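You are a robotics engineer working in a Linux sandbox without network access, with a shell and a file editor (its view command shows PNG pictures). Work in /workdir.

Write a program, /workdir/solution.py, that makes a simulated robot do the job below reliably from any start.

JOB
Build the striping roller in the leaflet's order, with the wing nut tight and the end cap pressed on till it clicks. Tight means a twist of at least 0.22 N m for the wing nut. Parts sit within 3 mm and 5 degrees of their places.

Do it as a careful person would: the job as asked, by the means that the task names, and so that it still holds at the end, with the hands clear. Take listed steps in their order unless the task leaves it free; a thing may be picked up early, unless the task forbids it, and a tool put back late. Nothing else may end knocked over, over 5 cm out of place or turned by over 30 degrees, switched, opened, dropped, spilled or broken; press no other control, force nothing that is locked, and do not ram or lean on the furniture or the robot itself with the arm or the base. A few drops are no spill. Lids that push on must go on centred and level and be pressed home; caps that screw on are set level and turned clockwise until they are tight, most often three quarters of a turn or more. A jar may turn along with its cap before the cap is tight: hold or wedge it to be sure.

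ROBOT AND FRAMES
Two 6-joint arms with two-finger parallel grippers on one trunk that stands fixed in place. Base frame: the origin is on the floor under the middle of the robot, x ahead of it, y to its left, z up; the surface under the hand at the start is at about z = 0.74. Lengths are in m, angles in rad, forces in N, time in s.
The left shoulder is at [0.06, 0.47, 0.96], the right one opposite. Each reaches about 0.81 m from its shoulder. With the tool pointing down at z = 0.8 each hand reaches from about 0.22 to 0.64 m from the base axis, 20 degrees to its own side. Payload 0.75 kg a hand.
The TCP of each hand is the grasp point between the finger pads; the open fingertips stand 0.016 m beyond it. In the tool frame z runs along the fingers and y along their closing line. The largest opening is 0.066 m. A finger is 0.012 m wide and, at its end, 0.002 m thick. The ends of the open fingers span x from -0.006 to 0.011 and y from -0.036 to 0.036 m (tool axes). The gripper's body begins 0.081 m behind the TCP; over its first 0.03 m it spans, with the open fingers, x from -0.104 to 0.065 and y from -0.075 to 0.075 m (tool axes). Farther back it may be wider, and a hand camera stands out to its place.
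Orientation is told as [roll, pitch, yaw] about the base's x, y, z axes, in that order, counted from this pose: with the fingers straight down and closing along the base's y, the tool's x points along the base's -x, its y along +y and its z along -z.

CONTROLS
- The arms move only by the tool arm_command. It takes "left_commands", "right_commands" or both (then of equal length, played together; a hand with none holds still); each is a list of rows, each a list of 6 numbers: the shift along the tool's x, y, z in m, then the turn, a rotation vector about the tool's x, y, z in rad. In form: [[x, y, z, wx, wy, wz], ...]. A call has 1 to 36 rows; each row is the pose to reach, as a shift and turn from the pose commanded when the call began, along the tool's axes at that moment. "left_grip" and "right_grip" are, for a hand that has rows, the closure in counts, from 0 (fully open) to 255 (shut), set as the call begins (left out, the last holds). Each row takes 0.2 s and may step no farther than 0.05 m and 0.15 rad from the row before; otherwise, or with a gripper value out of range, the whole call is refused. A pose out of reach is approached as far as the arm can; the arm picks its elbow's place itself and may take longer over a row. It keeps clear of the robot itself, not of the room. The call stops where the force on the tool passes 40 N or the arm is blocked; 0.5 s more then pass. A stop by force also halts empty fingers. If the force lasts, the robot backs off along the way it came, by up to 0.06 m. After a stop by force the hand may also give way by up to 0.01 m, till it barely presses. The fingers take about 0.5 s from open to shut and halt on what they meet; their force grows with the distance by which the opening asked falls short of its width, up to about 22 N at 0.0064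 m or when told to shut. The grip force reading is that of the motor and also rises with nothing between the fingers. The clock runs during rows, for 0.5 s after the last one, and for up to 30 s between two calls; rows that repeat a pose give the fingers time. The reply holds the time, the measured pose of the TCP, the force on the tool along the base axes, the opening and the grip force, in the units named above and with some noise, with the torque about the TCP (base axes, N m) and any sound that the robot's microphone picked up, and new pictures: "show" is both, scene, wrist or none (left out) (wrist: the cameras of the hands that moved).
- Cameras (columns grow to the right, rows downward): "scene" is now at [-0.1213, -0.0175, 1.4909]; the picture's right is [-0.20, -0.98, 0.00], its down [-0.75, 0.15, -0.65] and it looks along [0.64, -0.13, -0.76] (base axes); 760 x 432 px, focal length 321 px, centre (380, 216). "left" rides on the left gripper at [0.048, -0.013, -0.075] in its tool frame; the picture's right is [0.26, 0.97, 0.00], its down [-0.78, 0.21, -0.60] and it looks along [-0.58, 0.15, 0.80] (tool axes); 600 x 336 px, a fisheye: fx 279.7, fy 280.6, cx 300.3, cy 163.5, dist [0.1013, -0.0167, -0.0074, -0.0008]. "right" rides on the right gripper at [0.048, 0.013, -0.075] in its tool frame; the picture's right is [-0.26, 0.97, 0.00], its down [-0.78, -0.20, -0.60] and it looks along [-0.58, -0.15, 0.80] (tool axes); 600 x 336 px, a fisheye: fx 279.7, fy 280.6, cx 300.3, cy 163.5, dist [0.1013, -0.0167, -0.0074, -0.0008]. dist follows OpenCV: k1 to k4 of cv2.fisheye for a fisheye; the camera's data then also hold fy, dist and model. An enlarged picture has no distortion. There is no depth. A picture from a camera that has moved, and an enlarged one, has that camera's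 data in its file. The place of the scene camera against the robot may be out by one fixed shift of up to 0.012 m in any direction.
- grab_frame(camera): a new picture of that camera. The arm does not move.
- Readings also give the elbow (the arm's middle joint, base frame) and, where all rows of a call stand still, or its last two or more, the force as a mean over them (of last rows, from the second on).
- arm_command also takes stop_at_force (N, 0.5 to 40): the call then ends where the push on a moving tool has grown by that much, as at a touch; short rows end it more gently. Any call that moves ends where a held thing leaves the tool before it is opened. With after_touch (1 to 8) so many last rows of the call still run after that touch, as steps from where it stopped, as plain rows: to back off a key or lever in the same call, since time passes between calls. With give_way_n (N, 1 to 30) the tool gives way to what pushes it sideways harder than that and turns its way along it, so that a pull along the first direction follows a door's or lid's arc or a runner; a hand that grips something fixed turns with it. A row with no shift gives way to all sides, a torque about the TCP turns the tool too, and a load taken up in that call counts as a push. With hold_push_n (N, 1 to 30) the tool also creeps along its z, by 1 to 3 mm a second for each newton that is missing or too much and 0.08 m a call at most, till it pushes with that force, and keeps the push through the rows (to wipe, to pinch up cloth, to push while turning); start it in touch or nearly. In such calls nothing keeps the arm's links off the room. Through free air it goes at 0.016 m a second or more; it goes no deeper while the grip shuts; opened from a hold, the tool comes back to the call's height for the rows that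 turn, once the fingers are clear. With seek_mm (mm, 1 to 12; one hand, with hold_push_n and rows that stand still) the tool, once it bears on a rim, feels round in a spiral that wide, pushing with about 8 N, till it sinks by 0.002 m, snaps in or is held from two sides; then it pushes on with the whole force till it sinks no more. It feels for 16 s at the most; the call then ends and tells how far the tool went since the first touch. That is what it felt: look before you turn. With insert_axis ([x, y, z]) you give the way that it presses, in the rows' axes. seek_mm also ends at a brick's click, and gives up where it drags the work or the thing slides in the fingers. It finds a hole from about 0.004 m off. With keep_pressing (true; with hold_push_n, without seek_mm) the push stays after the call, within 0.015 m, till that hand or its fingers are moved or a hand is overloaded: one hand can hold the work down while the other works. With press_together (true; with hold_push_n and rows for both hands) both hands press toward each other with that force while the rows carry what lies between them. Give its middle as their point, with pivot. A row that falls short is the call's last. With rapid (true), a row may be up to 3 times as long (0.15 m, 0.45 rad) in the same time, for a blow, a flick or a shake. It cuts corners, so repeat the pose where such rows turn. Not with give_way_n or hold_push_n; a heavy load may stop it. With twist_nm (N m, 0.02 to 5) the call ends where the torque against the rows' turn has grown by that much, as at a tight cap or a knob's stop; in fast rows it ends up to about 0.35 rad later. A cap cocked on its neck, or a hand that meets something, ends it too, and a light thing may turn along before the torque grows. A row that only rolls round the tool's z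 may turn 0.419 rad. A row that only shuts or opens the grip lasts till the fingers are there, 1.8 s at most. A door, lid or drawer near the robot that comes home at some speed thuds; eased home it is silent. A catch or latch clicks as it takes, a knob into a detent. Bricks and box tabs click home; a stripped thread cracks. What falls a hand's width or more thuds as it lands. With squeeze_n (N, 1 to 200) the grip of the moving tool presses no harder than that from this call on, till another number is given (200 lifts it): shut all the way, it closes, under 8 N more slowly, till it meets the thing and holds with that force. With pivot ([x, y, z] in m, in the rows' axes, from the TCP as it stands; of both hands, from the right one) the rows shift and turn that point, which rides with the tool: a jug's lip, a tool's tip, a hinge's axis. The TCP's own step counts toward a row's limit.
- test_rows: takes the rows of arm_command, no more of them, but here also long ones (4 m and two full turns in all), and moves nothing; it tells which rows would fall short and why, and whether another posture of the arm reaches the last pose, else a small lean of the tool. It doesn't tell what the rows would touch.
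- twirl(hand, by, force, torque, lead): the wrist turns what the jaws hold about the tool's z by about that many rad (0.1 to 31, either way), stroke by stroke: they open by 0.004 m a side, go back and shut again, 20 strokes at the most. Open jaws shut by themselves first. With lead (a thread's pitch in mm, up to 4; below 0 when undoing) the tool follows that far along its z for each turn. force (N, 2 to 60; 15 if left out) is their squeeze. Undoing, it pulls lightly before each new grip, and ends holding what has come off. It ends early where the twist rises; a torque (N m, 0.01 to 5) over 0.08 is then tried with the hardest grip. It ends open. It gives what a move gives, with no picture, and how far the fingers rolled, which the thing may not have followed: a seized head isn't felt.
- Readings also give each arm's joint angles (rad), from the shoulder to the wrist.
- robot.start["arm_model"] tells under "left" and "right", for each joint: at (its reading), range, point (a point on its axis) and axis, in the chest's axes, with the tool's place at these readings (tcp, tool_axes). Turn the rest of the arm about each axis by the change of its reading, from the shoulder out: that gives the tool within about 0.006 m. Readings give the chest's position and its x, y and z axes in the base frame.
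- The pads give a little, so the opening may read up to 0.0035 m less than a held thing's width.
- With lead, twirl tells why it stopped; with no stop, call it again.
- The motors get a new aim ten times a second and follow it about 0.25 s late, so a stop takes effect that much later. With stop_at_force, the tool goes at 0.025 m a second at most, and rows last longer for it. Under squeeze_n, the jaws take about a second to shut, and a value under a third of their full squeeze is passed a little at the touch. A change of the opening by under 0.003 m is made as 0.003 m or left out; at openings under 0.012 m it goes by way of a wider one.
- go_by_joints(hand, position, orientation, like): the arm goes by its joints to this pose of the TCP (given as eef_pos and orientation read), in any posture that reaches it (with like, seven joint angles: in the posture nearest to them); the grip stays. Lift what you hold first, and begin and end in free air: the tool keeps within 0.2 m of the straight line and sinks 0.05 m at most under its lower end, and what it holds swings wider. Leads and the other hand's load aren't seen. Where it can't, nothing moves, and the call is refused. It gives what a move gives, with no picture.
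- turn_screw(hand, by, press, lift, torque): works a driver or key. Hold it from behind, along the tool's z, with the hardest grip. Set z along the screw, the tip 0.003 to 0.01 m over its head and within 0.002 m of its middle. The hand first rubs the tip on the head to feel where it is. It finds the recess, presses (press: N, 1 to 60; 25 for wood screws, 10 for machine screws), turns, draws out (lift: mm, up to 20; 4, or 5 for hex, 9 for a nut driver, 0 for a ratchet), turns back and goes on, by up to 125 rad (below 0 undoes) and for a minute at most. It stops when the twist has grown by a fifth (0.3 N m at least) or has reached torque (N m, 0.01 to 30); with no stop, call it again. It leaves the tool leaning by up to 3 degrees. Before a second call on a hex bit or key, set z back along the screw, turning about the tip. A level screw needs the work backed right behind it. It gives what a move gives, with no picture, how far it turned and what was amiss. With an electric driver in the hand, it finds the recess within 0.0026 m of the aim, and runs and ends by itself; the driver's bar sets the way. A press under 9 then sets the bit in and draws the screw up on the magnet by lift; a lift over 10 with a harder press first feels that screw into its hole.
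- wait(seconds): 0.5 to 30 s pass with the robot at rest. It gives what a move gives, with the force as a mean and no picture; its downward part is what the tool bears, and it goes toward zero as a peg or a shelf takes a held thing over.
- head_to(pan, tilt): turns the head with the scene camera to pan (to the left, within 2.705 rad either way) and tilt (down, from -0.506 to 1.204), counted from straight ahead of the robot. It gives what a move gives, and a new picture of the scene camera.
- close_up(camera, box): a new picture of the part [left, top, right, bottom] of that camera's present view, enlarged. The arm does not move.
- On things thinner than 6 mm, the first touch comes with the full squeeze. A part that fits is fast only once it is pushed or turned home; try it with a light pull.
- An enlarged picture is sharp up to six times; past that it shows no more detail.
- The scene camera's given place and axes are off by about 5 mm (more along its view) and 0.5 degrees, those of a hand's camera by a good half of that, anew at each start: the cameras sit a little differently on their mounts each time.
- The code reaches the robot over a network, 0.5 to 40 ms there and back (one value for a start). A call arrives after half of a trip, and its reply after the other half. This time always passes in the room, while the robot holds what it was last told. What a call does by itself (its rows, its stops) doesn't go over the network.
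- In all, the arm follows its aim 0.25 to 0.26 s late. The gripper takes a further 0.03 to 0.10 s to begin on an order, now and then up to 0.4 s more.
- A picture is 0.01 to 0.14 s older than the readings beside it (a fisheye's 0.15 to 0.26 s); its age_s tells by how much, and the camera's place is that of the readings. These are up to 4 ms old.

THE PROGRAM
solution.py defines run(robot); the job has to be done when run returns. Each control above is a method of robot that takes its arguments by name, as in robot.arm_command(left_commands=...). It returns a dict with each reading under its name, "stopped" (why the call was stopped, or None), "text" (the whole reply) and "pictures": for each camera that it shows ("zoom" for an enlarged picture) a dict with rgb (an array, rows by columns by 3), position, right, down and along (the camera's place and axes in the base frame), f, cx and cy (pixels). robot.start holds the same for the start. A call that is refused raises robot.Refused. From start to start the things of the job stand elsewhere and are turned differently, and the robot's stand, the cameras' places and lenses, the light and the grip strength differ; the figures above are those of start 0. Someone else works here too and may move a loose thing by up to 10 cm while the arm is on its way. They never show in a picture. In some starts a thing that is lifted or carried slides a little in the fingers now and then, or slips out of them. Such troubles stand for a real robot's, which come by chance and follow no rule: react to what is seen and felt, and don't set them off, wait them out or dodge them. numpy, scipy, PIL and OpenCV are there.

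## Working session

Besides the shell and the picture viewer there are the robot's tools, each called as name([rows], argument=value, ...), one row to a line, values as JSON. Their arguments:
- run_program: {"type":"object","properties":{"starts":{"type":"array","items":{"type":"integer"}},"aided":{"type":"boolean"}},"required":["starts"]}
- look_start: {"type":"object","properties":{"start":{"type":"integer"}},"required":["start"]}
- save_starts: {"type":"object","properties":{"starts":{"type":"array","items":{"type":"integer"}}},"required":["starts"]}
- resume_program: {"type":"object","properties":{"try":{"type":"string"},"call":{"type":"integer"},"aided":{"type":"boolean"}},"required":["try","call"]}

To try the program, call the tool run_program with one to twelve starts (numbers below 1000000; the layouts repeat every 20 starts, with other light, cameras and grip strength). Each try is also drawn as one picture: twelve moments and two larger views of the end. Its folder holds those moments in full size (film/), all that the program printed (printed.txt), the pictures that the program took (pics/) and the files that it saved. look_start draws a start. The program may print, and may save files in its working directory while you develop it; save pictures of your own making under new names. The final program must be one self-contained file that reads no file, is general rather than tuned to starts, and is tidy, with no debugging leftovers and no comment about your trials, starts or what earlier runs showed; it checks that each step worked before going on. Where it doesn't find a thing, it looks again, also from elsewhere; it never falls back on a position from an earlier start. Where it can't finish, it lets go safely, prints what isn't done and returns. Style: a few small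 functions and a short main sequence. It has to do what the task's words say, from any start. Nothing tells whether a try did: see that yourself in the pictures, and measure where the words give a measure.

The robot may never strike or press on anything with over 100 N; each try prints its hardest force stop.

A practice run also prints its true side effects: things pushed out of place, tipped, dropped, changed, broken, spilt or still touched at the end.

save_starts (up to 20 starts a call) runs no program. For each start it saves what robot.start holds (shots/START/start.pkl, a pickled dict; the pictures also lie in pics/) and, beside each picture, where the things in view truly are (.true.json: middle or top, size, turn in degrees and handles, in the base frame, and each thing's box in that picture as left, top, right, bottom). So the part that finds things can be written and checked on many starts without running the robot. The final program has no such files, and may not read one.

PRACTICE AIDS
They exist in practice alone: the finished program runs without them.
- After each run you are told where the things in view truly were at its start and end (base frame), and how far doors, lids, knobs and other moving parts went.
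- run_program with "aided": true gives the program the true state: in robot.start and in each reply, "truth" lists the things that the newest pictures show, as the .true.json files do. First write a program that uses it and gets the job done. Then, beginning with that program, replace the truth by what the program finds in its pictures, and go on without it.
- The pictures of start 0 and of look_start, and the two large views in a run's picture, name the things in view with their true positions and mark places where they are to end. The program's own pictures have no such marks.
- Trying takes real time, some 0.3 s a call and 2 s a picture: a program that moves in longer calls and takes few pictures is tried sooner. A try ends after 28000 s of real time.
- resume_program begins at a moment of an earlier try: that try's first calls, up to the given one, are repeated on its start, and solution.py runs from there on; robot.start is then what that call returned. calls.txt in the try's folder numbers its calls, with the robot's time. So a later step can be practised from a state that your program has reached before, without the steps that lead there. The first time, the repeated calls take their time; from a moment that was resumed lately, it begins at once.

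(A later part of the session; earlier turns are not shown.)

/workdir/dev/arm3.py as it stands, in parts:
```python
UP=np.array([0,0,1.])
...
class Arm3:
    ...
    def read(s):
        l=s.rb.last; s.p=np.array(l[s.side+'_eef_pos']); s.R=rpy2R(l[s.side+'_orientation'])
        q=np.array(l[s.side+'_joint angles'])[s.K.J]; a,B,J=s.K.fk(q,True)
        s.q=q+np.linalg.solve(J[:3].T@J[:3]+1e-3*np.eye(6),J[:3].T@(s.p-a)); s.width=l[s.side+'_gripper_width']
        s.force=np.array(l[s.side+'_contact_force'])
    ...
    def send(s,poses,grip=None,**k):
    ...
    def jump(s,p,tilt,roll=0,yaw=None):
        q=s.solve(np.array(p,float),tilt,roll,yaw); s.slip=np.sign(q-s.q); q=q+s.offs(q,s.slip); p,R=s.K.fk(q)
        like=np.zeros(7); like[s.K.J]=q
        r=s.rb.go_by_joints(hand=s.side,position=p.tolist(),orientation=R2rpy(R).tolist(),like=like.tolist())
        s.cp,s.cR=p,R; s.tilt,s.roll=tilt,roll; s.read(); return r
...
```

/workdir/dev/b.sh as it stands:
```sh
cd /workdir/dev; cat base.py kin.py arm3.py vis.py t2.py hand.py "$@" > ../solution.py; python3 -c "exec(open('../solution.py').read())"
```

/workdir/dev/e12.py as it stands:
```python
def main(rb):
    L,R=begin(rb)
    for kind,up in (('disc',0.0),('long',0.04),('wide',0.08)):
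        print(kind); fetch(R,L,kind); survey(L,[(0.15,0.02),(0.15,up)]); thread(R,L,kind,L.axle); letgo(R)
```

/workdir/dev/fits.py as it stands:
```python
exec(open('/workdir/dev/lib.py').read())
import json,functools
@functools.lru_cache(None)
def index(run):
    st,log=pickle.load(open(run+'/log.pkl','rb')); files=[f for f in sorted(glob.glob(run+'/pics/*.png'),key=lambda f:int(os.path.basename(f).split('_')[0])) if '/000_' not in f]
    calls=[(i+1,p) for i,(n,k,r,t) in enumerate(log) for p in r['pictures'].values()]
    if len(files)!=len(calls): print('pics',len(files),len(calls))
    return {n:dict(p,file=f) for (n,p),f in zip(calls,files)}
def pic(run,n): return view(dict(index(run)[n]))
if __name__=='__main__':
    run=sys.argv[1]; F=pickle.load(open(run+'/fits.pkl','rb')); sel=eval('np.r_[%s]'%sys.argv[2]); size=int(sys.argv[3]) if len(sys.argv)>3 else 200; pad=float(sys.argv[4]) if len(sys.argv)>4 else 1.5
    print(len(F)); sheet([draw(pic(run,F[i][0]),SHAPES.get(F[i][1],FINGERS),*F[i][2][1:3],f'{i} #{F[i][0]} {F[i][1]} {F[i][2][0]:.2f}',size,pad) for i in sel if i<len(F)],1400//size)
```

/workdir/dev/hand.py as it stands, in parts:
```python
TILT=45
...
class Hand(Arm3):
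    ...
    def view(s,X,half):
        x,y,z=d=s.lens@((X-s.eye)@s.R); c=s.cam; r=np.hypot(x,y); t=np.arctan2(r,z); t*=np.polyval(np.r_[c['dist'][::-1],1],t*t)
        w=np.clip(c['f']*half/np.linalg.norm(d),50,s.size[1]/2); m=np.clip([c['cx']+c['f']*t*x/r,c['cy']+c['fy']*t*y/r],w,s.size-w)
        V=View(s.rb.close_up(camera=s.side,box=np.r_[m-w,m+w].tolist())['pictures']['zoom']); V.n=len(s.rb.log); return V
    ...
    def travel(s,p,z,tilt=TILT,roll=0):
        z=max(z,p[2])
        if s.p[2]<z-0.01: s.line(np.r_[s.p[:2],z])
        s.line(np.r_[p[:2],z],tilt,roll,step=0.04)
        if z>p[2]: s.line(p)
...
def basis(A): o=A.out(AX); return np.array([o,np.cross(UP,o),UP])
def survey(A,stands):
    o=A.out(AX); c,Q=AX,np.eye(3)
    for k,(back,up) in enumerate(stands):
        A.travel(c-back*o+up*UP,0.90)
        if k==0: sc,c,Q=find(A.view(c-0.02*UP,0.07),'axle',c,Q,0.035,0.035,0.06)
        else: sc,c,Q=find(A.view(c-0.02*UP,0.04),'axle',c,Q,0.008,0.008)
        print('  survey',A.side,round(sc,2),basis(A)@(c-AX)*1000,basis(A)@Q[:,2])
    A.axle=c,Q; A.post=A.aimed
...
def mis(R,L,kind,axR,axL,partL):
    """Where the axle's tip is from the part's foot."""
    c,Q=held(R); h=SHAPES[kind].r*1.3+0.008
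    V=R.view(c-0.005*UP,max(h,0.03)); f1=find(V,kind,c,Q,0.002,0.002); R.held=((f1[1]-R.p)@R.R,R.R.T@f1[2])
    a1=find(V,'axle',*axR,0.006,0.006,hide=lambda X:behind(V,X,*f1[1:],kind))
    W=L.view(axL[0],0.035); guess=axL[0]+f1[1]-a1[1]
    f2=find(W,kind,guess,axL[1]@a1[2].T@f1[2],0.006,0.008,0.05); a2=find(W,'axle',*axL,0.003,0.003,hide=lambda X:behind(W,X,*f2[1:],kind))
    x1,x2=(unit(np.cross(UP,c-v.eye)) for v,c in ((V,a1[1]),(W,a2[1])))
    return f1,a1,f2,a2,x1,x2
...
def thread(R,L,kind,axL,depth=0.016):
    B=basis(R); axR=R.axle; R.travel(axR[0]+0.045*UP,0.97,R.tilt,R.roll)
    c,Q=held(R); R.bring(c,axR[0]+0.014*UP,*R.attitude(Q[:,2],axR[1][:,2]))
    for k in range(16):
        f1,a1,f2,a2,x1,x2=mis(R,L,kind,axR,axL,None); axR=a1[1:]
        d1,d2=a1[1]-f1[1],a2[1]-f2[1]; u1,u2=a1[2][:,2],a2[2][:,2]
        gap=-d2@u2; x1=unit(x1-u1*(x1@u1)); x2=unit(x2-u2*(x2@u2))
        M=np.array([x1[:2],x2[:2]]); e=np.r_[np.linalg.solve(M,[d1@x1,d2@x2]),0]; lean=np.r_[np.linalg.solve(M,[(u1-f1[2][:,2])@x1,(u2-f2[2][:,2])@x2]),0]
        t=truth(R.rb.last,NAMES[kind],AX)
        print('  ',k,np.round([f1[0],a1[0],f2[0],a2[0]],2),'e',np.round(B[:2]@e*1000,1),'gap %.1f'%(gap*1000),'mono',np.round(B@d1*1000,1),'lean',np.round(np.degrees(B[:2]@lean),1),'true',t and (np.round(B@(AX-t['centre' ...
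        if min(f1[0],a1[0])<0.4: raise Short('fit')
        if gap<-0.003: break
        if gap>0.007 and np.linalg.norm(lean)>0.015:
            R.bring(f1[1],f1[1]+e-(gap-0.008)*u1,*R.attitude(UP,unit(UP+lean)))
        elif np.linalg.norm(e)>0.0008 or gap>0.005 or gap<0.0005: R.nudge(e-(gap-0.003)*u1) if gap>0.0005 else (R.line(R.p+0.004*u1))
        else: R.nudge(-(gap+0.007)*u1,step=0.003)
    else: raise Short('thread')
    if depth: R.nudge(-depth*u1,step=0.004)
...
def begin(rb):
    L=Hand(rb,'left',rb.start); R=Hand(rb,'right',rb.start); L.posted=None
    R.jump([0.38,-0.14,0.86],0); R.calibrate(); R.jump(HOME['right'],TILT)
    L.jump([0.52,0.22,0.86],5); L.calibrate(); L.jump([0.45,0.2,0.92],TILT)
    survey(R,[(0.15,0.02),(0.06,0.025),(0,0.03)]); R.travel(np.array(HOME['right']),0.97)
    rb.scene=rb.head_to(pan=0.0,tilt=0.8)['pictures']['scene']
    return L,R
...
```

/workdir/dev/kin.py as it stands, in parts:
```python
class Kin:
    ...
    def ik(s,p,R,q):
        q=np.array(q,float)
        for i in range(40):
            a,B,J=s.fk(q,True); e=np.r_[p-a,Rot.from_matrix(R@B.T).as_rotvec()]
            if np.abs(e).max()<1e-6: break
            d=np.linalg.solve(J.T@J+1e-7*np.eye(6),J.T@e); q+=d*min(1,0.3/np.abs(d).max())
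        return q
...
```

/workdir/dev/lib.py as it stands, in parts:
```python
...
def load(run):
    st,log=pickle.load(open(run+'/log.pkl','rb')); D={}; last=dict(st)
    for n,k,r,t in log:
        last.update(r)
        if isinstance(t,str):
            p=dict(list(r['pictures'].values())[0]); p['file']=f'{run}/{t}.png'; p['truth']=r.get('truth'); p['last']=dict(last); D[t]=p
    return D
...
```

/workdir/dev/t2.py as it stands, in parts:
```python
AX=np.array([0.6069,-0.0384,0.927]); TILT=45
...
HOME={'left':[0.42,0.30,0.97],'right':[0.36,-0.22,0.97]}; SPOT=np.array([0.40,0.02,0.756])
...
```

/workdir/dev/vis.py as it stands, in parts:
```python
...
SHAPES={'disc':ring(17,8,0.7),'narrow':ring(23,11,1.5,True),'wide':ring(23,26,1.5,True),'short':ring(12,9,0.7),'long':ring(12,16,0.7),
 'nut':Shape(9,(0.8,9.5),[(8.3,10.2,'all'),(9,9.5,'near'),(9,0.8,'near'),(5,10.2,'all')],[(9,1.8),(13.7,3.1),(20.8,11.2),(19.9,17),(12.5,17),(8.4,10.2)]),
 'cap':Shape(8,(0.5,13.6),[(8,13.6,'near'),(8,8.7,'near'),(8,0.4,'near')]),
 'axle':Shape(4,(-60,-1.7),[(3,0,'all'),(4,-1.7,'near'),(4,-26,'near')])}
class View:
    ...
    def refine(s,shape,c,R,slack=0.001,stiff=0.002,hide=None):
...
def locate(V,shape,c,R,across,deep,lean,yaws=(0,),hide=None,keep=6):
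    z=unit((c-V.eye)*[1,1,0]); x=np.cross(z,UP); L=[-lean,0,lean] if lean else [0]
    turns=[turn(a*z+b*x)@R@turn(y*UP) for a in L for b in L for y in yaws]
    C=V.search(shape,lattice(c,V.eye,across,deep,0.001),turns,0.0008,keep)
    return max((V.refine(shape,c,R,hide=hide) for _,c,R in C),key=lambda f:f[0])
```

View /workdir/v/a.png

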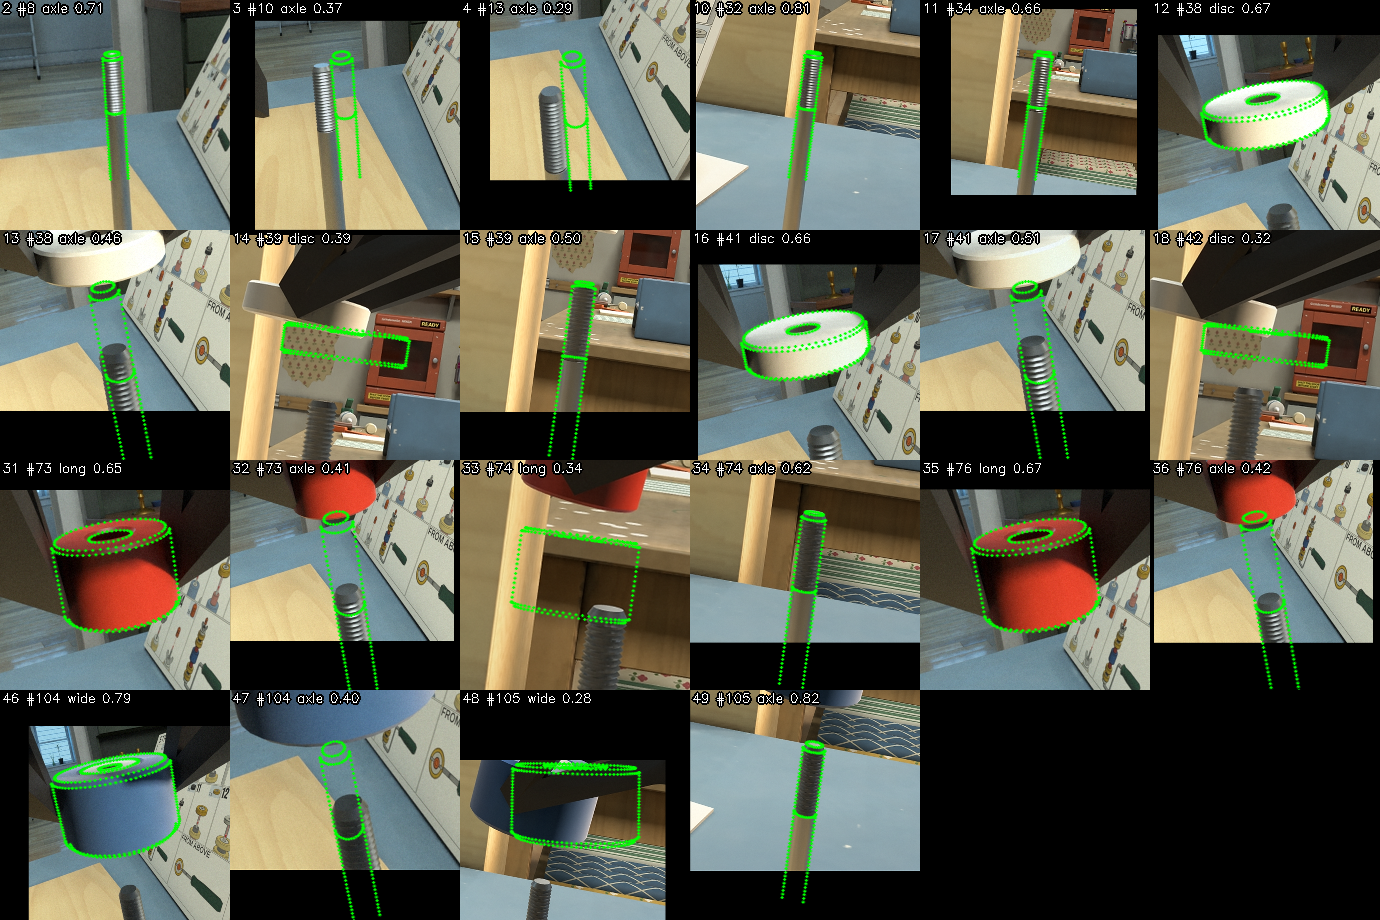

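```bash
cd /workdir; python3 - <<'E'
s=open('dev/hand.py').read()
s=s.replace("c,Q,0.008,0.008)\n        print('  survey'","c,Q,0.015,0.012,0.04)\n        print('  survey'")
s=s.replace("[(0.15,0.02),(0.06,0.025),(0,0.03)]","[(0.14,0.02),(0.09,0.02),(0.05,0.02),(0.02,0.02)]")
s=s.replace("guess,axL[1]@a1[2].T@f1[2],0.006,0.008,0.05)","guess,axL[1]@a1[2].T@f1[2],0.008,0.004,0.05)")
s=s.replace("W=L.view(axL[0],0.035)","W=L.view(axL[0],0.042)")
s=s.replace("if min(f1[0],a1[0])<0.4: raise","if min(f1[0],a1[0],f2[0]+0.05)<0.35: raise")
open('dev/hand.py','w').write(s)
s=open('dev/vis.py').read()
s=s.replace("return max((V.refine(shape,c,R,hide=hide) for","return max((V.refine(shape,c,R,hide=hide,stiff=0.04 if shape is SHAPES['axle'] else 0.002) for")
s=s.replace("for a in L for b in L for y in yaws]","for a in L for b in ([0] if shape is SHAPES['axle'] else L) for y in yaws]")
open('dev/vis.py','w').write(s)
E
sh dev/b.sh e12.py
```

```text
(no output)
```

run_program(starts=[1], aided=true)

```text
start 1: the program ran to its end; ended at 181 s after 214 calls; force stops 0; side effects: striper wide0 is still touched; picture: runs/020_start1/film.png
truly, at the start (base frame, m): end disc middle [0.541, 0.181, 0.756], turned -135.0 degrees; narrow foam ring middle [0.658, 0.191, 0.757], turned -135.0 degrees; short spacer middle [0.59, 0.23, 0.756], turned -135.0 degrees; narrow foam ring middle [0.714, 0.248, 0.757], turned -135.0 degrees; long spacer middle [0.336, -0.025, 0.76], turned -135.0 degrees; wide foam ring middle [0.318, -0.148, 0.765], turned -135.0 degrees; long spacer middle [0.29, -0.071, 0.76], turned -135.0 degrees; narrow foam ring middle [0.375, -0.092, 0.757], turned -135.0 degrees; short spacer middle [0.636, 0.276, 0.756], turned -135.0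 degrees; narrow foam ring middle [0.689, 0.329, 0.757], turned -135.0 degrees; end disc middle [0.385, 0.025, 0.756], turned -135.0 degrees; wing nut middle [0.488, 0.127, 0.76], turned -135.0 degrees; end cap middle [0.431, 0.071, 0.76], turned -135.0 degrees; roller frame middle [0.541, -0.102, 0.84], turned -135.0 degrees; roller parts board middle [0.544, 0.021, 0.789], turned -135.0 degrees
truly, at the end (base frame, m): end disc middle [0.541, 0.181, 0.756], turned -135.0 degrees; narrow foam ring middle [0.658, 0.191, 0.757], turned -135.0 degrees; short spacer middle [0.59, 0.23, 0.756], turned -135.0 degrees; narrow foam ring middle [0.714, 0.248, 0.757], turned -135.0 degrees; long spacer middle [0.605, -0.039, 0.78], turned -178.0 degrees; wide foam ring middle [0.601, -0.037, 0.942], turned -158.0 degrees; long spacer middle [0.29, -0.071, 0.76], turned -135.0 degrees; narrow foam ring middle [0.375, -0.092, 0.757], turned -135.0 degrees; short spacer middle [0.636, 0.276, 0.756], turned -135.0 degrees; narrow foam ring middle [0.689, 0.329, 0.757], turned -135.0 degrees; end disc middle [0.605, -0.039, 0.768], turned 163.0 degrees; wing nut middle [0.488, 0.127, 0.76], turned -135.0 degrees; end cap middle [0.431, 0.071, 0.76], turned -135.0 degrees; roller frame middle [0.541, -0.103, 0.84], turned -135.0 degrees; roller parts board middle [0.544, 0.021, 0.789], turned -135.0 degrees; striping roller leaflet middle [1.005, 0.007, 0.873], turned -145.0 degrees
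 11.5806 -15.9189   4.1335] [ 0.0493 -0.0605  0.997 ]
  near 0.82 [-4.8378 -7.2072 40.4614] [ 0.0481 -0.0642  0.9968]
  near 0.8 [-2.3151  0.9433 21.3003] [ 0.0462 -0.0606  0.9971]
  near 0.79 [-2.4229  1.0184  6.7892] [ 0.0432 -0.0579  0.9974]
  held 0.79 0.0446 [ 2.8188 -1.4142 11.8103] [ 0.0557 -0.0538  0.997 ] ([0.318, -0.148, 0.817], 1, -135.0)
  survey left 0.82 [  4.8917  20.7008 -15.8885] [0.0001 0.0549 0.9985]
  survey left 0.85 [  1.0105  14.4265 -12.8134] [0.0054 0.0644 0.9979]
   0 [0.73 0.5  0.52 0.81] e [0.3 2.7] gap 13.9 mono [  2.2   4.1 -14. ] lean [-0.1 -0.3] true (array([  2.3,   1.5, -13. ]), 0)
   1 [0.72 0.52 0.53 0.78] e [-0.3 -2.6] gap 1.7 mono [ 0.9 -2.7 -1.8] lean [-0.2 -0.3] true (array([ 1. , -5.1,  0. ]), 0)
   2 [0.71 0.55 0.54 0.86] e [-0.9  2.5] gap 8.0 mono [ 0.5  2.9 -5.6] lean [-0.2 -0.3] true (array([ 0.9,  1.3, -5. ]), 0)
   3 [0.72 0.56 0.54 0.77] e [ 1.7 -3.8] gap 1.6 mono [ 1.9 -3.7 -1.3] lean [-0.6 -0.3] true (array([ 3.8, -4.8,  0. ]), 0)
   4 [0.72 0.54 0.54 0.81] e [-1.3  2.5] gap 2.4 mono [ 0.1  2.4 -1.5] lean [-0.2 -0.2] true (array([ 0.9,  1.3, -1. ]), 0)
   5 [0.71 0.54 0.54 0.8 ] e [ 0.2 -2.3] gap 2.3 mono [ 0.7 -2.2 -1.7] lean [-0.4 -0.2] true (array([ 2.2, -3.5, -1. ]), 0)
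   6 [0.72 0.54 0.54 0.83] e [-0.5  2.1] gap 3.7 mono [ 0.7  2.2 -2.8] lean [-0.2 -0.2] true (array([ 1.7,  0.7, -3. ]), 0)
   7 [0.7  0.53 0.54 0.83] e [ 0.3 -2.2] gap 4.1 mono [ 1.2 -1.9 -3.6] lean [-0.3 -0.2] true (array([ 2.2, -3.5, -3. ]), 0)
   8 [0.72 0.55 0.53 0.82] e [0.1 2.2] gap 2.1 mono [ 1.4  2.1 -1.2] lean [-0.2 -0.3] true (array([ 2.3,  1.5, -1. ]), 0)
   9 [0.72 0.51 0.52 0.82] e [ 1.4 -2.2] gap 3.0 mono [ 2.  -2.1 -2.4] lean [ 0.7 -0.2] true (array([ 3.6, -3.3, -2. ]), 1)
   10 [0.72 0.51 0.41 0.84] e [-0.4  2. ] gap 3.8 mono [ 1.   1.9 -1.9] lean [ 0.6 -0.7] true (array([ 3.1,  0.9, -2. ]), 1)
   11 [0.72 0.51 0.52 0.8 ] e [-0.2 -1.5] gap 1.9 mono [ 0.6 -2.5  6.4] lean [ 0.7 -0.5] true (array([ 2.8, -2.7, -1. ]), 1)
   12 [0.73 0.5  0.53 0.85] e [-0.3  0.8] gap 3.1 mono [ 0.8  0.8 -2.3] lean [ 0.6 -0.5] true (array([ 2.5,  0.1, -2. ]), 1)
   13 [0.72 0.51 0.53 0.85] e [-0.1  1.1] gap 3.8 mono [ 1.   1.2 -2.9] lean [ 0.6 -0.5] true (array([ 2.5,  0.1, -2. ]), 1)
   14 [0.72 0.52 0.52 0.8 ] e [ 1.3 -1.9] gap 1.8 mono [ 1.8 -1.9 -1.2] lean [ 0.5 -0.2] true (array([ 3.6, -3.3, -1. ]), 1)
   15 [0.73 0.5  0.51 0.87] e [-1.4  3.8] gap 3.4 mono [ 0.6  3.7 -2.7] lean [ 0.7 -0.5] true (array([ 0.7,  2.7, -2. ]), 1)
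SHORT thread
```

```bash
cd /workdir; grep -v -e near -e far runs/020_start1/printed.txt | head -30
```

```text
right fingers 0.84 [ 7.0482 -2.5432 14.6722]
left fingers 0.88 [ 3.8781  1.3043 18.094 ]
  survey right 0.52 [ 21.7052 -26.1428   0.5697] [-0.012  -0.0943  0.9955]
  survey right 0.56 [ 17.0631 -14.6084   0.0307] [-0.0154 -0.1279  0.9917]
  survey right 0.71 [ -1.2892 -11.1908   4.8145] [-0.0162 -0.12    0.9926]
  survey right 0.79 [-4.5116 -8.8167  5.6986] [-0.0131 -0.1205  0.9926]
disc
  held 0.72 0.0323 [ 1.0696 -0.2527  0.5812] [ 0.0647 -0.0723  0.9953] ([0.391, 0.023, 0.806], 0, -136.0)
  survey left 0.78 [ -1.4056  20.1352 -14.5821] [0.0005 0.0535 0.9986]
  survey left 0.63 [  1.0758  23.9044 -12.9568] [0.0029 0.0612 0.9981]
   0 [0.67 0.76 0.45 0.61] e [ 4.4 -2.2] gap 6.0 mono [  0.3   0.6 -14.1] lean [ 4.5 -1.3] true (array([  2. ,  -2.1, -14. ]), 0)
   1 [0.68 0.82 0.46 0.61] e [-4.9  4.4] gap 2.4 mono [ -4.    5.5 -10.1] lean [0.4 0.1] true (array([ -2.8,   3. , -10. ]), 0)
   2 [0.69 0.75 0.48 0.63] e [ 5.2 -4.7] gap 4.6 mono [  1.1  -2.  -11.7] lean [0.1 0. ] true (array([  3. ,  -4.1, -11. ]), 0)
   3 [0.67 0.84 0.47 0.62] e [-5.1  4.2] gap 2.2 mono [-4.4  5.3 -9.8] lean [0.1 0.3] true (array([ -3.5,   2.2, -10. ]), 0)
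   4 [0.67 0.74 0.51 0.63] e [ 5.5 -4.8] gap 3.6 mono [  0.8  -2.1 -10.9] lean [-0.2 -0. ] true (array([  1.6,  -4.3, -10. ]), 0)
   5 [0.69 0.83 0.44 0.64] e [-5.5  5.3] gap 1.8 mono [-4.3  6.3 -9.6] lean [-0.1  0.3] true (array([ -3.6,   3.6, -10. ]), 0)
   6 [0.67 0.79 0.46 0.64] e [ 9.6 -6.1] gap 3.2 mono [  1.   -2.2 -11.7] lean [-2.5  0.9] true (array([  2.4,  -4.9, -11. ]), 0)
   7 [0.69 0.71 0.53 0.62] e [2.1 4.5] gap 3.7 mono [ -7.9   7.8 -10.9] lean [ 1.7 -0.1] true (array([ -8. ,   4.5, -11. ]), 0)
   8 [0.68 0.72 0.47 0.59] e [-11.9  -1.1] gap 10.4 mono [-10.7  -0.1 -10.8] lean [-0.7  0.3] true (array([-10. ,  -2.8, -10. ]), 0)
   9 [0.66 0.75 0.56 0.59] e [ 2.4 -0.5] gap -4.6 mono [ 1.9  0.2 -3.9] lean [-0.   0.1] true (array([ 2.6, -1.3, -3. ]), 0)
   >> 71 ['heard: thud']
  let go [(0.768, 'end disc', [0.605, -0.039], 0, 163.0)]
long
  held 0.72 0.0218 [-0.8814 -0.0528  1.6454] [ 0.0547 -0.0539  0.997 ] ([0.339, -0.026, 0.81], 1, -137.0)
  survey left 0.78 [ -1.0943  19.7757 -14.0866] [0.0004 0.0555 0.9985]
  survey left 0.81 [ -1.4311  18.8267 -12.2725] [0.004  0.0658 0.9978]
   0 [0.65 0.8  0.49 0.7 ] e [ 0.3 -2.2] gap 13.3 mono [  0.4  -0.5 -14.6] lean [ 0.3 -0.4] true (array([  2.2,  -3.5, -14. ]), 0)
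   1 [0.65 0.76 0.44 0.76] e [0.2 2.6] gap -0.0 mono [ 1.5  2.5 -1.9] lean [-0.  -0.3] true (array([ 2.3,  1.5, -1. ]), 0)
   2 [0.66 0.83 0.52 0.67] e [0.4 3.8] gap -0.8 mono [ 1.9  4.  -3.8] lean [ 0.4 -0.7] true (array([ 2.2,  2.9, -4. ]), 0)
   3 [0.67 0.82 0.5  0.67] e [-1.2  5.2] gap 8.9 mono [ 0.1  6.2 -9.2] lean [ 0.8 -0.4] true (array([  1.4,   3.5, -10. ]), 0)
```

```bash
cd /workdir; cat > dev/jq.py <<'E'
exec(open('/workdir/dev/lib.py').read())
run=sys.argv[1]; a,b=int(sys.argv[2]),int(sys.argv[3]); side=sys.argv[4] if len(sys.argv)>4 else 'right'
st,log=pickle.load(open(run+'/log.pkl','rb')); K=Kin(st,side); q0=None; np.set_printoptions(precision=1)
for i,(n,k,r,t) in enumerate(log):
    if n=='arm_command' and t[0]==side and a<=i+1<=b:
        q=np.array(r[side+'_joint angles'])[K.J]; qc=K.ik(t[1],t[2],q); p=np.array(r[side+'_eef_pos'])
        if q0 is None: q0=q; p0=p; o=np.r_[(p-K.pt[1])[:2],0]; o/=np.linalg.norm(o); B=np.array([o,np.cross(UP,o),UP]); print(np.round(q,2).tolist())
        print(i+1,len(k[side+'_commands']),'cmd',(qc-q0)*1000,'got',(q-q0)*1000,'p',B@(p-p0)*1000)
E
python3 dev/jq.py runs/020_start1 166 214; python3 dev/fits.py runs/020_start1 "2:6,13:17,49:53,62:72,-4:0" 230 1.8
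```

```text
[0.65, 0.74, 0.94, -0.0, 0.66, 0.17]
166 3 cmd [ -3.4 -37.1 -13.3   2.    0.8   5.3] got [0. 0. 0. 0. 0. 0.] p [0. 0. 0.]
169 5 cmd [ 10.    6.6   8.5   2.  -28.8   5.3] got [  9.  15.  17.  -1. -29.   7.] p [  1.3   6.1 -13.3]
172 5 cmd [ -1.5 -31.5  -8.5   2.  -21.2   5.3] got [ -1.  12.   7.   5. -17.   0.] p [ 1.5  0.1 -8.1]
175 5 cmd [ 10.6 -32.3  26.4   2.  -43.7   5.3] got [  9.   7.  28.  -1. -31.   9.] p [ -0.4   5.9 -13.3]
178 5 cmd [ -2.7  11.   -8.4   2.  -27.9   5.3] got [ -1.  13.  16.   4. -31.   4.] p [  1.7  -0.1 -12.4]
181 3 cmd [  8.3 -31.4  18.1   2.  -34.4   5.3] got [  6.  12.  21.   0. -29.   9.] p [  0.8   4.4 -12.8]
184 4 cmd [ -2.6 -20.8  -2.3   2.  -28.2   5.3] got [  0.  10.  19.   2. -29.   7.] p [  1.1   0.4 -11.2]
187 3 cmd [  8.1 -32.8  20.6   2.  -37.4   5.3] got [  6.  10.  17.   0. -26.   7.] p [  0.8   4.5 -11. ]
190 3 cmd [ -2.4 -19.4  19.8   2.  -38.9   5.3] got [ -1.   8.  26.   2. -34.   5.] p [  0.2  -0.2 -12.6]
193 3 cmd [  8.1   5.5   0.3   2.  -31.1   5.3] got [  6.  10.  23.   5. -33.   4.] p [  0.3   4.5 -11.9]
196 4 cmd [ -2.6  12.1 -11.9   2.  -25.4   5.3] got [  2.  13.  14.  -5. -31.   7.] p [  1.9   0.9 -12.1]
199 2 cmd [  7.9  10.8  -7.    2.  -29.1   5.3] got [  6.  15.  14.  -1. -31.   7.] p [  1.9   4.2 -12.8]
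202 3 cmd [ -1.9 -22.9  -7.5   2.  -26.9   5.3] got [  2.  15.   9.  -3. -26.   9.] p [  2.    1.5 -11.8]
205 3 cmd [  1.  -28.1  11.6   2.  -33.2   5.3] got [  2.  15.   9.  -3. -24.   9.] p [  1.9   1.5 -11.3]
208 2 cmd [  8.5 -27.9  13.8   2.  -35.6   5.3] got [  4.  12.  19.   7. -29.   4.] p [  0.8   4.2 -12.8]
211 5 cmd [ -2.   13.4 -16.6   2.  -22.1   5.3] got [ -1.  20.  -2.   0. -19.   5.] p [  2.9  -1.1 -11.1]
214 5 cmd [ 11.1 -29.1  13.4   2.  -34.    5.3] got [  9.  10.  19.  -1. -27.   9.] p [  0.4   6.6 -11.6]
191
```

View /workdir/v/a.png

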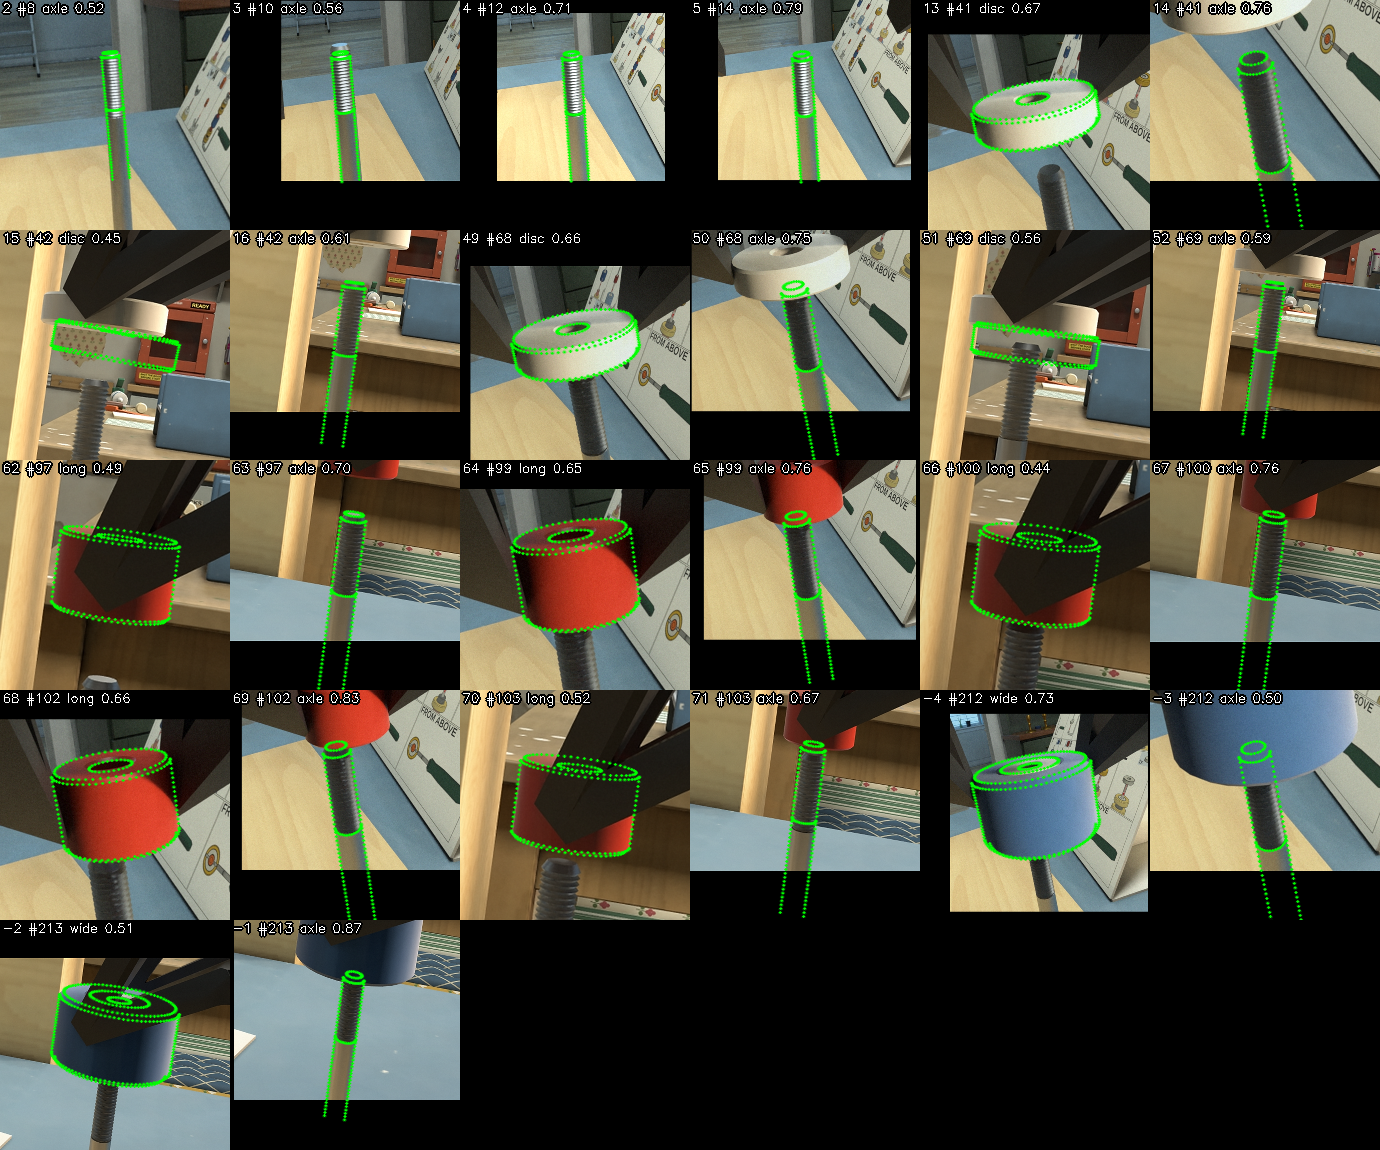

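```bash
cd /workdir; cat dev/e5.py dev/e6.py dev/e8.py; ls runs/014_start1 runs/015_start0 | head -30; head -c 1500 runs/014_start1/printed.txt
```

```text
def both(rb,L,Rr,PL,PR,**k):
    r=rb.arm_command(left_commands=[L.row(*x) for x in PL],right_commands=[Rr.row(*x) for x in PR],tag=('both',PL,PR),**k)
    L.p,L.R=PL[-1]; Rr.p,Rr.R=PR[-1]
    return r
def run(robot):
    rb=Log(robot)
    try: main(robot,rb)
    finally: rb.dump()
def main(robot,rb):
    rng=np.random.default_rng(int(robot.start['left_eef_pos'][0]*1e4))
    L=Arm(rb,'left'); Rr=Arm(rb,'right')
    Rr.joints([0.38,-0.22,1.05],aim(38,30)); L.joints([0.42,0.30,1.05],aim(-25,30))
    KL,KR=Kin(robot.start,'left'),Kin(robot.start,'right')
    for i in range(16):
        T=[]
        for A,K,lo,hi,sh in ((L,KL,[0.35,0.12,0.86],[0.62,0.30,1.02],0.47),(Rr,KR,[0.25,-0.25,0.90],[0.42,-0.12,1.02],-0.47)):
            while True:
                p=rng.uniform(lo,hi); az=np.degrees(np.arctan2(p[1]-sh,p[0]-0.06))+rng.uniform(-20,20)
                R=aim(az,rng.uniform(0,55),rng.uniform(-10,10))
                w=p-0.2*R[:,2]-[0.06,sh,0.96]
                if np.linalg.norm(w)<0.585: break
            q0=K.ik(A.p,A.R,np.array(rb.last[A.side+'_joint angles'])[K.J]); q=q0
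            for t in np.linspace(0,1,8): q=K.ik(A.p+(p-A.p)*t,A.R@Rot.from_rotvec(Rot.from_matrix(A.R.T@R).as_rotvec()*t).as_matrix(),q)
            s=rng.choice([-1,1],6)*np.array([0.015,0.06,0.04,0.025,0.025,0.025])
            T.append([K.fk(q0+(q-s-q0)*t) for t in np.arange(1,19)/18]+[K.fk(q-s*t) for t in (0.7,0.45,0.25,0.1,0,0)])
        try: both(rb,L,Rr,*T,show='wrist')
        except robot.Refused: pass
def main(rb):
    L=Arm2(rb,'left'); Rr=Arm2(rb,'right')
    Rr.jump([0.30,-0.30,1.05],aim(20,0)); L.jump([0.45,0.30,1.0],aim(-25,45))
    rb.scene=rb.head_to(pan=0.0,tilt=0.75)['pictures']['scene']
    c=np.array([0.541,0.181,0.756]); az=L.az(c); R=aim(az,53); u=np.array([np.cos(np.radians(az)),np.sin(np.radians(az)),0])
    for i,(back,h) in enumerate([(0.06,0.08),(0.04,0.05),(0.02,0.03),(0.005,0.025)]):
        g=c-back*u+h*UP; L.line(g,R); print('err',(L.p-g)*1000,rotvec(L.R@R.T)*1000); e=L.settle(g,R); print('  ',(L.p-g)*1000,rotvec(L.R@R.T)*1000,len(rb.log))
        snap(rb,f'a{i}','left'); snap(rb,f'z{i}','left',[200,20,400,220])
    for i in range(9):
        g=c-0.005*u+(0.022-0.002*i)*UP; L.line(g,R); print(i,(L.p-g)*1000,rb.last['left_contact_force'])
    snap(rb,'z4','left',[200,20,400,220]); spy(rb,'s0',c)
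    L.grip(255,5); print(L.width,rb.last['left_gripper_force'])
    snap(rb,'z5','left',[200,20,400,220])
    L.line(L.p+0.08*UP,R)
    r=snap(rb,'z6','left',[220,40,380,200]); print(L.p,truth(r,'end disc',L.p))
    ax=np.array([0.605,-0.038,0.927]); R=aim(L.az(ax),53)
    L.line(L.p*[1,1,0]+[0,0,0.98]); L.line(ax+[0,0,0.04],R); L.settle(ax+[0,0,0.04],R)
    r=snap(rb,'z7','left',[220,20,380,180]); print(L.p,truth(r,'end disc',L.p)); spy(rb,'s1',ax)
    Rr.jump([0.50,-0.14,0.97],aim(40,50)); snap(rb,'r0','right');  snap(rb,'r1','right',[230,80,390,240])
def gj(rb,L,q,tag):
    p,R=L.K.fk(q); like=np.zeros(7); like[L.K.J]=q
    r=rb.go_by_joints(hand=L.side,position=p.tolist(),orientation=R2rpy(R).tolist(),like=like.tolist(),tag=(tag,q.copy())); L.cp,L.cR=p,R; L.read()
def main(rb):
    L=Arm3(rb,'left'); Rr=Arm3(rb,'right')
    Rr.jump([0.35,-0.3,1.0],20); L.jump([0.58,-0.01,0.98],56)
    q0=L.solve(np.array([0.635,-0.005,0.96]),57); q=q0.copy()
    for j,d in ((3,0.002),(4,0.002),(1,0.001),(0,0.001)):
        q=q0.copy(); gj(rb,L,q-np.eye(6)[j]*0.05,'pre')
        for i in range(16): q[j]+=d; gj(rb,L,q,'j%d'%j)
    for j,d in ((3,0.002),(4,0.002),(1,0.001),(0,0.001)):
        q=q0.copy(); gj(rb,L,q-np.eye(6)[j]*0.05,'pre')
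        for i in range(16):
            q[j]+=d; L.send([L.K.fk(q+np.eye(6)[5]*a) for a in (0.03,-0.03,0.03,0)]); rb.log[-1]=rb.log[-1][:3]+(('d%d'%j,q.copy()),)
    print([r['clock'] for n,k,r,t in rb.log[:10]])
runs/014_start1:
calls.txt
film
film.png
log.pkl
pics
printed.txt
solution.py

runs/015_start0:
0_0R_a0.png
0_0R_b.png
0_0R_d.png
0_0R_h.png
0_1R_a0.png
0_1R_b.png
0_1R_d.png
0_1R_h.png
0_2R_a0.png
0_2R_b.png
0_2R_d.png
0_2R_h.png
0_3R_a0.png
0_3R_b.png
0_3R_d.png
0_3R_h.png
0_4R_a0.png
0_4R_b.png
0_4R_d.png
0_4R_h.png
[2.0, 4.0, 5.1, 5.9, 6.6, 7.3, 8.1, 8.8, 9.5, 10.3]
```

```bash
cd /workdir; cat > dev/e13.py <<'E'
def main(rb):
    R=Hand(rb,'right',rb.start); R.jump(HOME['right'],TILT); g=AX+0.05*UP; R.travel(g,0.99,45,8); B=basis(R)
    for ax,n,d in ((1,22,0.0004),(0,20,0.0005),(2,22,0.001)):
        out=[]
        for sgn in (1,-1,1):
            for i in range(n if sgn<0 else n//2):
                R.send([(R.cp+sgn*d*B[ax],R.cR)]); out.append(B@(R.p-g)*1000)
        out=np.array(out)
        for j in range(3): print(ax,'rlv'[j],' '.join('%.1f'%x for x in out[:,j]))
E
sh dev/b.sh e13.py
```

```text
(no output)
```

run_program(starts=[1], aided=true)

```text
start 1: the program ran to its end; ended at 102 s after 132 calls; force stops 0; side effects: none; picture: runs/021_start1/film.png
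truly, at the start (base frame, m): end disc middle [0.541, 0.181, 0.756], turned -135.0 degrees; narrow foam ring middle [0.658, 0.191, 0.757], turned -135.0 degrees; short spacer middle [0.59, 0.23, 0.756], turned -135.0 degrees; narrow foam ring middle [0.714, 0.248, 0.757], turned -135.0 degrees; long spacer middle [0.336, -0.025, 0.76], turned -135.0 degrees; wide foam ring middle [0.318, -0.148, 0.765], turned -135.0 degrees; long spacer middle [0.29, -0.071, 0.76], turned -135.0 degrees; narrow foam ring middle [0.375, -0.092, 0.757], turned -135.0 degrees; short spacer middle [0.636, 0.276, 0.756], turned -135.0 degrees; narrow foam ring middle [0.689, 0.329, 0.757], turned -135.0 degrees; end disc middle [0.385, 0.025, 0.756], turned -135.0 degrees; wing nut middle [0.488, 0.127, 0.76], turned -135.0 degrees; end cap middle [0.431, 0.071, 0.76], turned -135.0 degrees; roller frame middle [0.541, -0.102, 0.84], turned -135.0 degrees; roller parts board middle [0.544, 0.021, 0.789], turned -135.0 degrees
truly, at the end (base frame, m): end disc middle [0.541, 0.181, 0.756], turned -135.0 degrees; narrow foam ring middle [0.658, 0.191, 0.757], turned -135.0 degrees; short spacer middle [0.59, 0.23, 0.756], turned -135.0 degrees; narrow foam ring middle [0.714, 0.248, 0.757], turned -135.0 degrees; long spacer middle [0.336, -0.025, 0.76], turned -135.0 degrees; wide foam ring middle [0.318, -0.148, 0.765], turned -135.0 degrees; long spacer middle [0.29, -0.071, 0.76], turned -135.0 degrees; narrow foam ring middle [0.375, -0.092, 0.757], turned -135.0 degrees; short spacer middle [0.636, 0.276, 0.756], turned -135.0 degrees; narrow foam ring middle [0.689, 0.329, 0.757], turned -135.0 degrees; end disc middle [0.385, 0.025, 0.756], turned -135.0 degrees; wing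 nut middle [0.488, 0.127, 0.76], turned -135.0 degrees; end cap middle [0.431, 0.071, 0.76], turned -135.0 degrees; roller frame middle [0.541, -0.102, 0.84], turned -135.0 degrees; roller parts board middle [0.544, 0.021, 0.789], turned -135.0 degrees; striping roller leaflet middle [1.005, 0.007, 0.873], turned -145.0 degrees
1 r -0.9 -1.3 -1.3 -1.4 -1.3 -1.2 -1.2 -1.2 -1.3 -1.3 -1.3 -1.2 -1.2 -1.2 -1.5 -1.5 -1.4 -1.4 -1.3 -1.3 -1.2 -1.0 -1.0 -1.0 -1.0 -1.2 -1.2 -1.1 -1.2 -1.1 -1.1 -0.7 -0.7 -0.6 -0.6 -0.6 -0.6 -0.6 -0.5 -0.5 -0.8 -0.9 -0.9 -0.8
1 l 1.1 1.1 1.1 1.3 1.6 2.7 2.9 2.9 4.0 4.1 4.1 4.0 4.0 4.0 4.0 4.0 4.0 4.0 4.0 4.0 3.9 3.1 2.2 2.0 2.0 1.4 1.4 0.9 0.3 0.2 -0.3 -1.6 -1.6 -1.7 -1.7 -1.7 -1.7 -1.7 -1.8 -1.8 -1.3 -1.1 -0.6 -0.2
1 v -2.8 -3.3 -3.5 -4.3 -4.6 -4.6 -4.8 -4.9 -5.2 -5.4 -5.6 -5.6 -5.8 -6.0 -7.5 -7.5 -7.5 -7.5 -7.9 -7.9 -7.9 -7.9 -8.1 -8.1 -8.2 -8.2 -8.3 -8.3 -8.5 -8.5 -8.5 -7.5 -7.5 -7.4 -7.6 -7.7 -7.7 -7.7 -7.8 -7.9 -8.5 -8.7 -8.7 -8.9
0 r -0.8 -0.8 -0.7 -0.2 0.5 0.6 1.7 2.8 2.9 2.9 3.1 2.8 2.8 3.0 2.2 2.1 1.3 0.4 0.4 -0.4 -1.1 -1.1 -1.2 -2.3 -2.9 -3.0 -3.2 -3.4 -4.0 -4.3 -4.3 -4.4 -4.2 -4.2 -4.3 -4.3 -3.5 -2.7 -2.6 -1.8
0 l -0.2 -0.2 -0.1 -0.2 -0.2 -0.2 -0.1 -0.2 -0.1 -0.0 0.0 0.1 0.1 0.1 0.0 0.1 0.1 0.0 -0.0 -0.0 0.2 0.2 0.3 0.3 0.2 0.2 0.5 0.7 0.7 0.8 1.0 1.0 0.9 0.9 1.1 1.1 0.9 1.1 1.1 0.9
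0 v -9.1 -9.1 -8.9 -8.9 -8.0 -7.9 -7.7 -8.4 -8.3 -8.3 -8.2 -8.4 -8.4 -8.4 -11.0 -11.1 -15.8 -17.9 -17.9 -21.1 -23.4 -23.3 -23.1 -26.5 -25.9 -25.8 -25.4 -25.1 -24.7 -25.6 -25.5 -25.3 -25.0 -24.6 -24.3 -24.0 -21.5 -18.0 -16.9 -15.0
2 r -1.8 -2.2 -2.1 -1.9 -1.6 -1.4 -1.2 -1.0 -1.3 -1.4 -1.4 -1.3 -1.3 -1.0 -0.6 -0.1 0.3 0.3 0.1 0.1 -1.0 -1.0 -0.9 -0.5 -0.4 -0.3 -0.2 -0.2 -0.2 -0.6 -0.9 -1.2 -1.2 -1.2 -1.2 -1.2 -1.6 -1.9 -1.7 -1.9 -1.7 -1.6 -1.2 -1.4
2 l 0.9 0.9 1.2 1.0 1.1 1.1 1.1 0.9 1.0 1.0 1.0 1.1 1.1 1.0 1.0 1.1 1.2 1.2 1.1 1.1 1.2 1.2 1.1 1.2 1.1 1.2 1.3 1.2 1.2 1.4 1.5 1.4 1.4 1.4 1.4 1.4 1.4 1.3 1.4 1.3 1.2 1.2 1.2 1.3
2 v -14.4 -14.6 -13.5 -11.9 -9.6 -9.1 -7.9 -6.7 -6.3 -4.8 -3.6 -3.5 -3.4 -3.1 -2.9 -2.3 -2.7 -3.2 -5.6 -5.8 -11.6 -11.6 -11.5 -12.8 -12.9 -13.3 -13.4 -14.1 -14.2 -16.5 -17.4 -20.0 -20.1 -20.1 -20.2 -20.2 -20.4 -20.8 -19.3 -19.3 -17.0 -16.8 -14.5 -14.6
```

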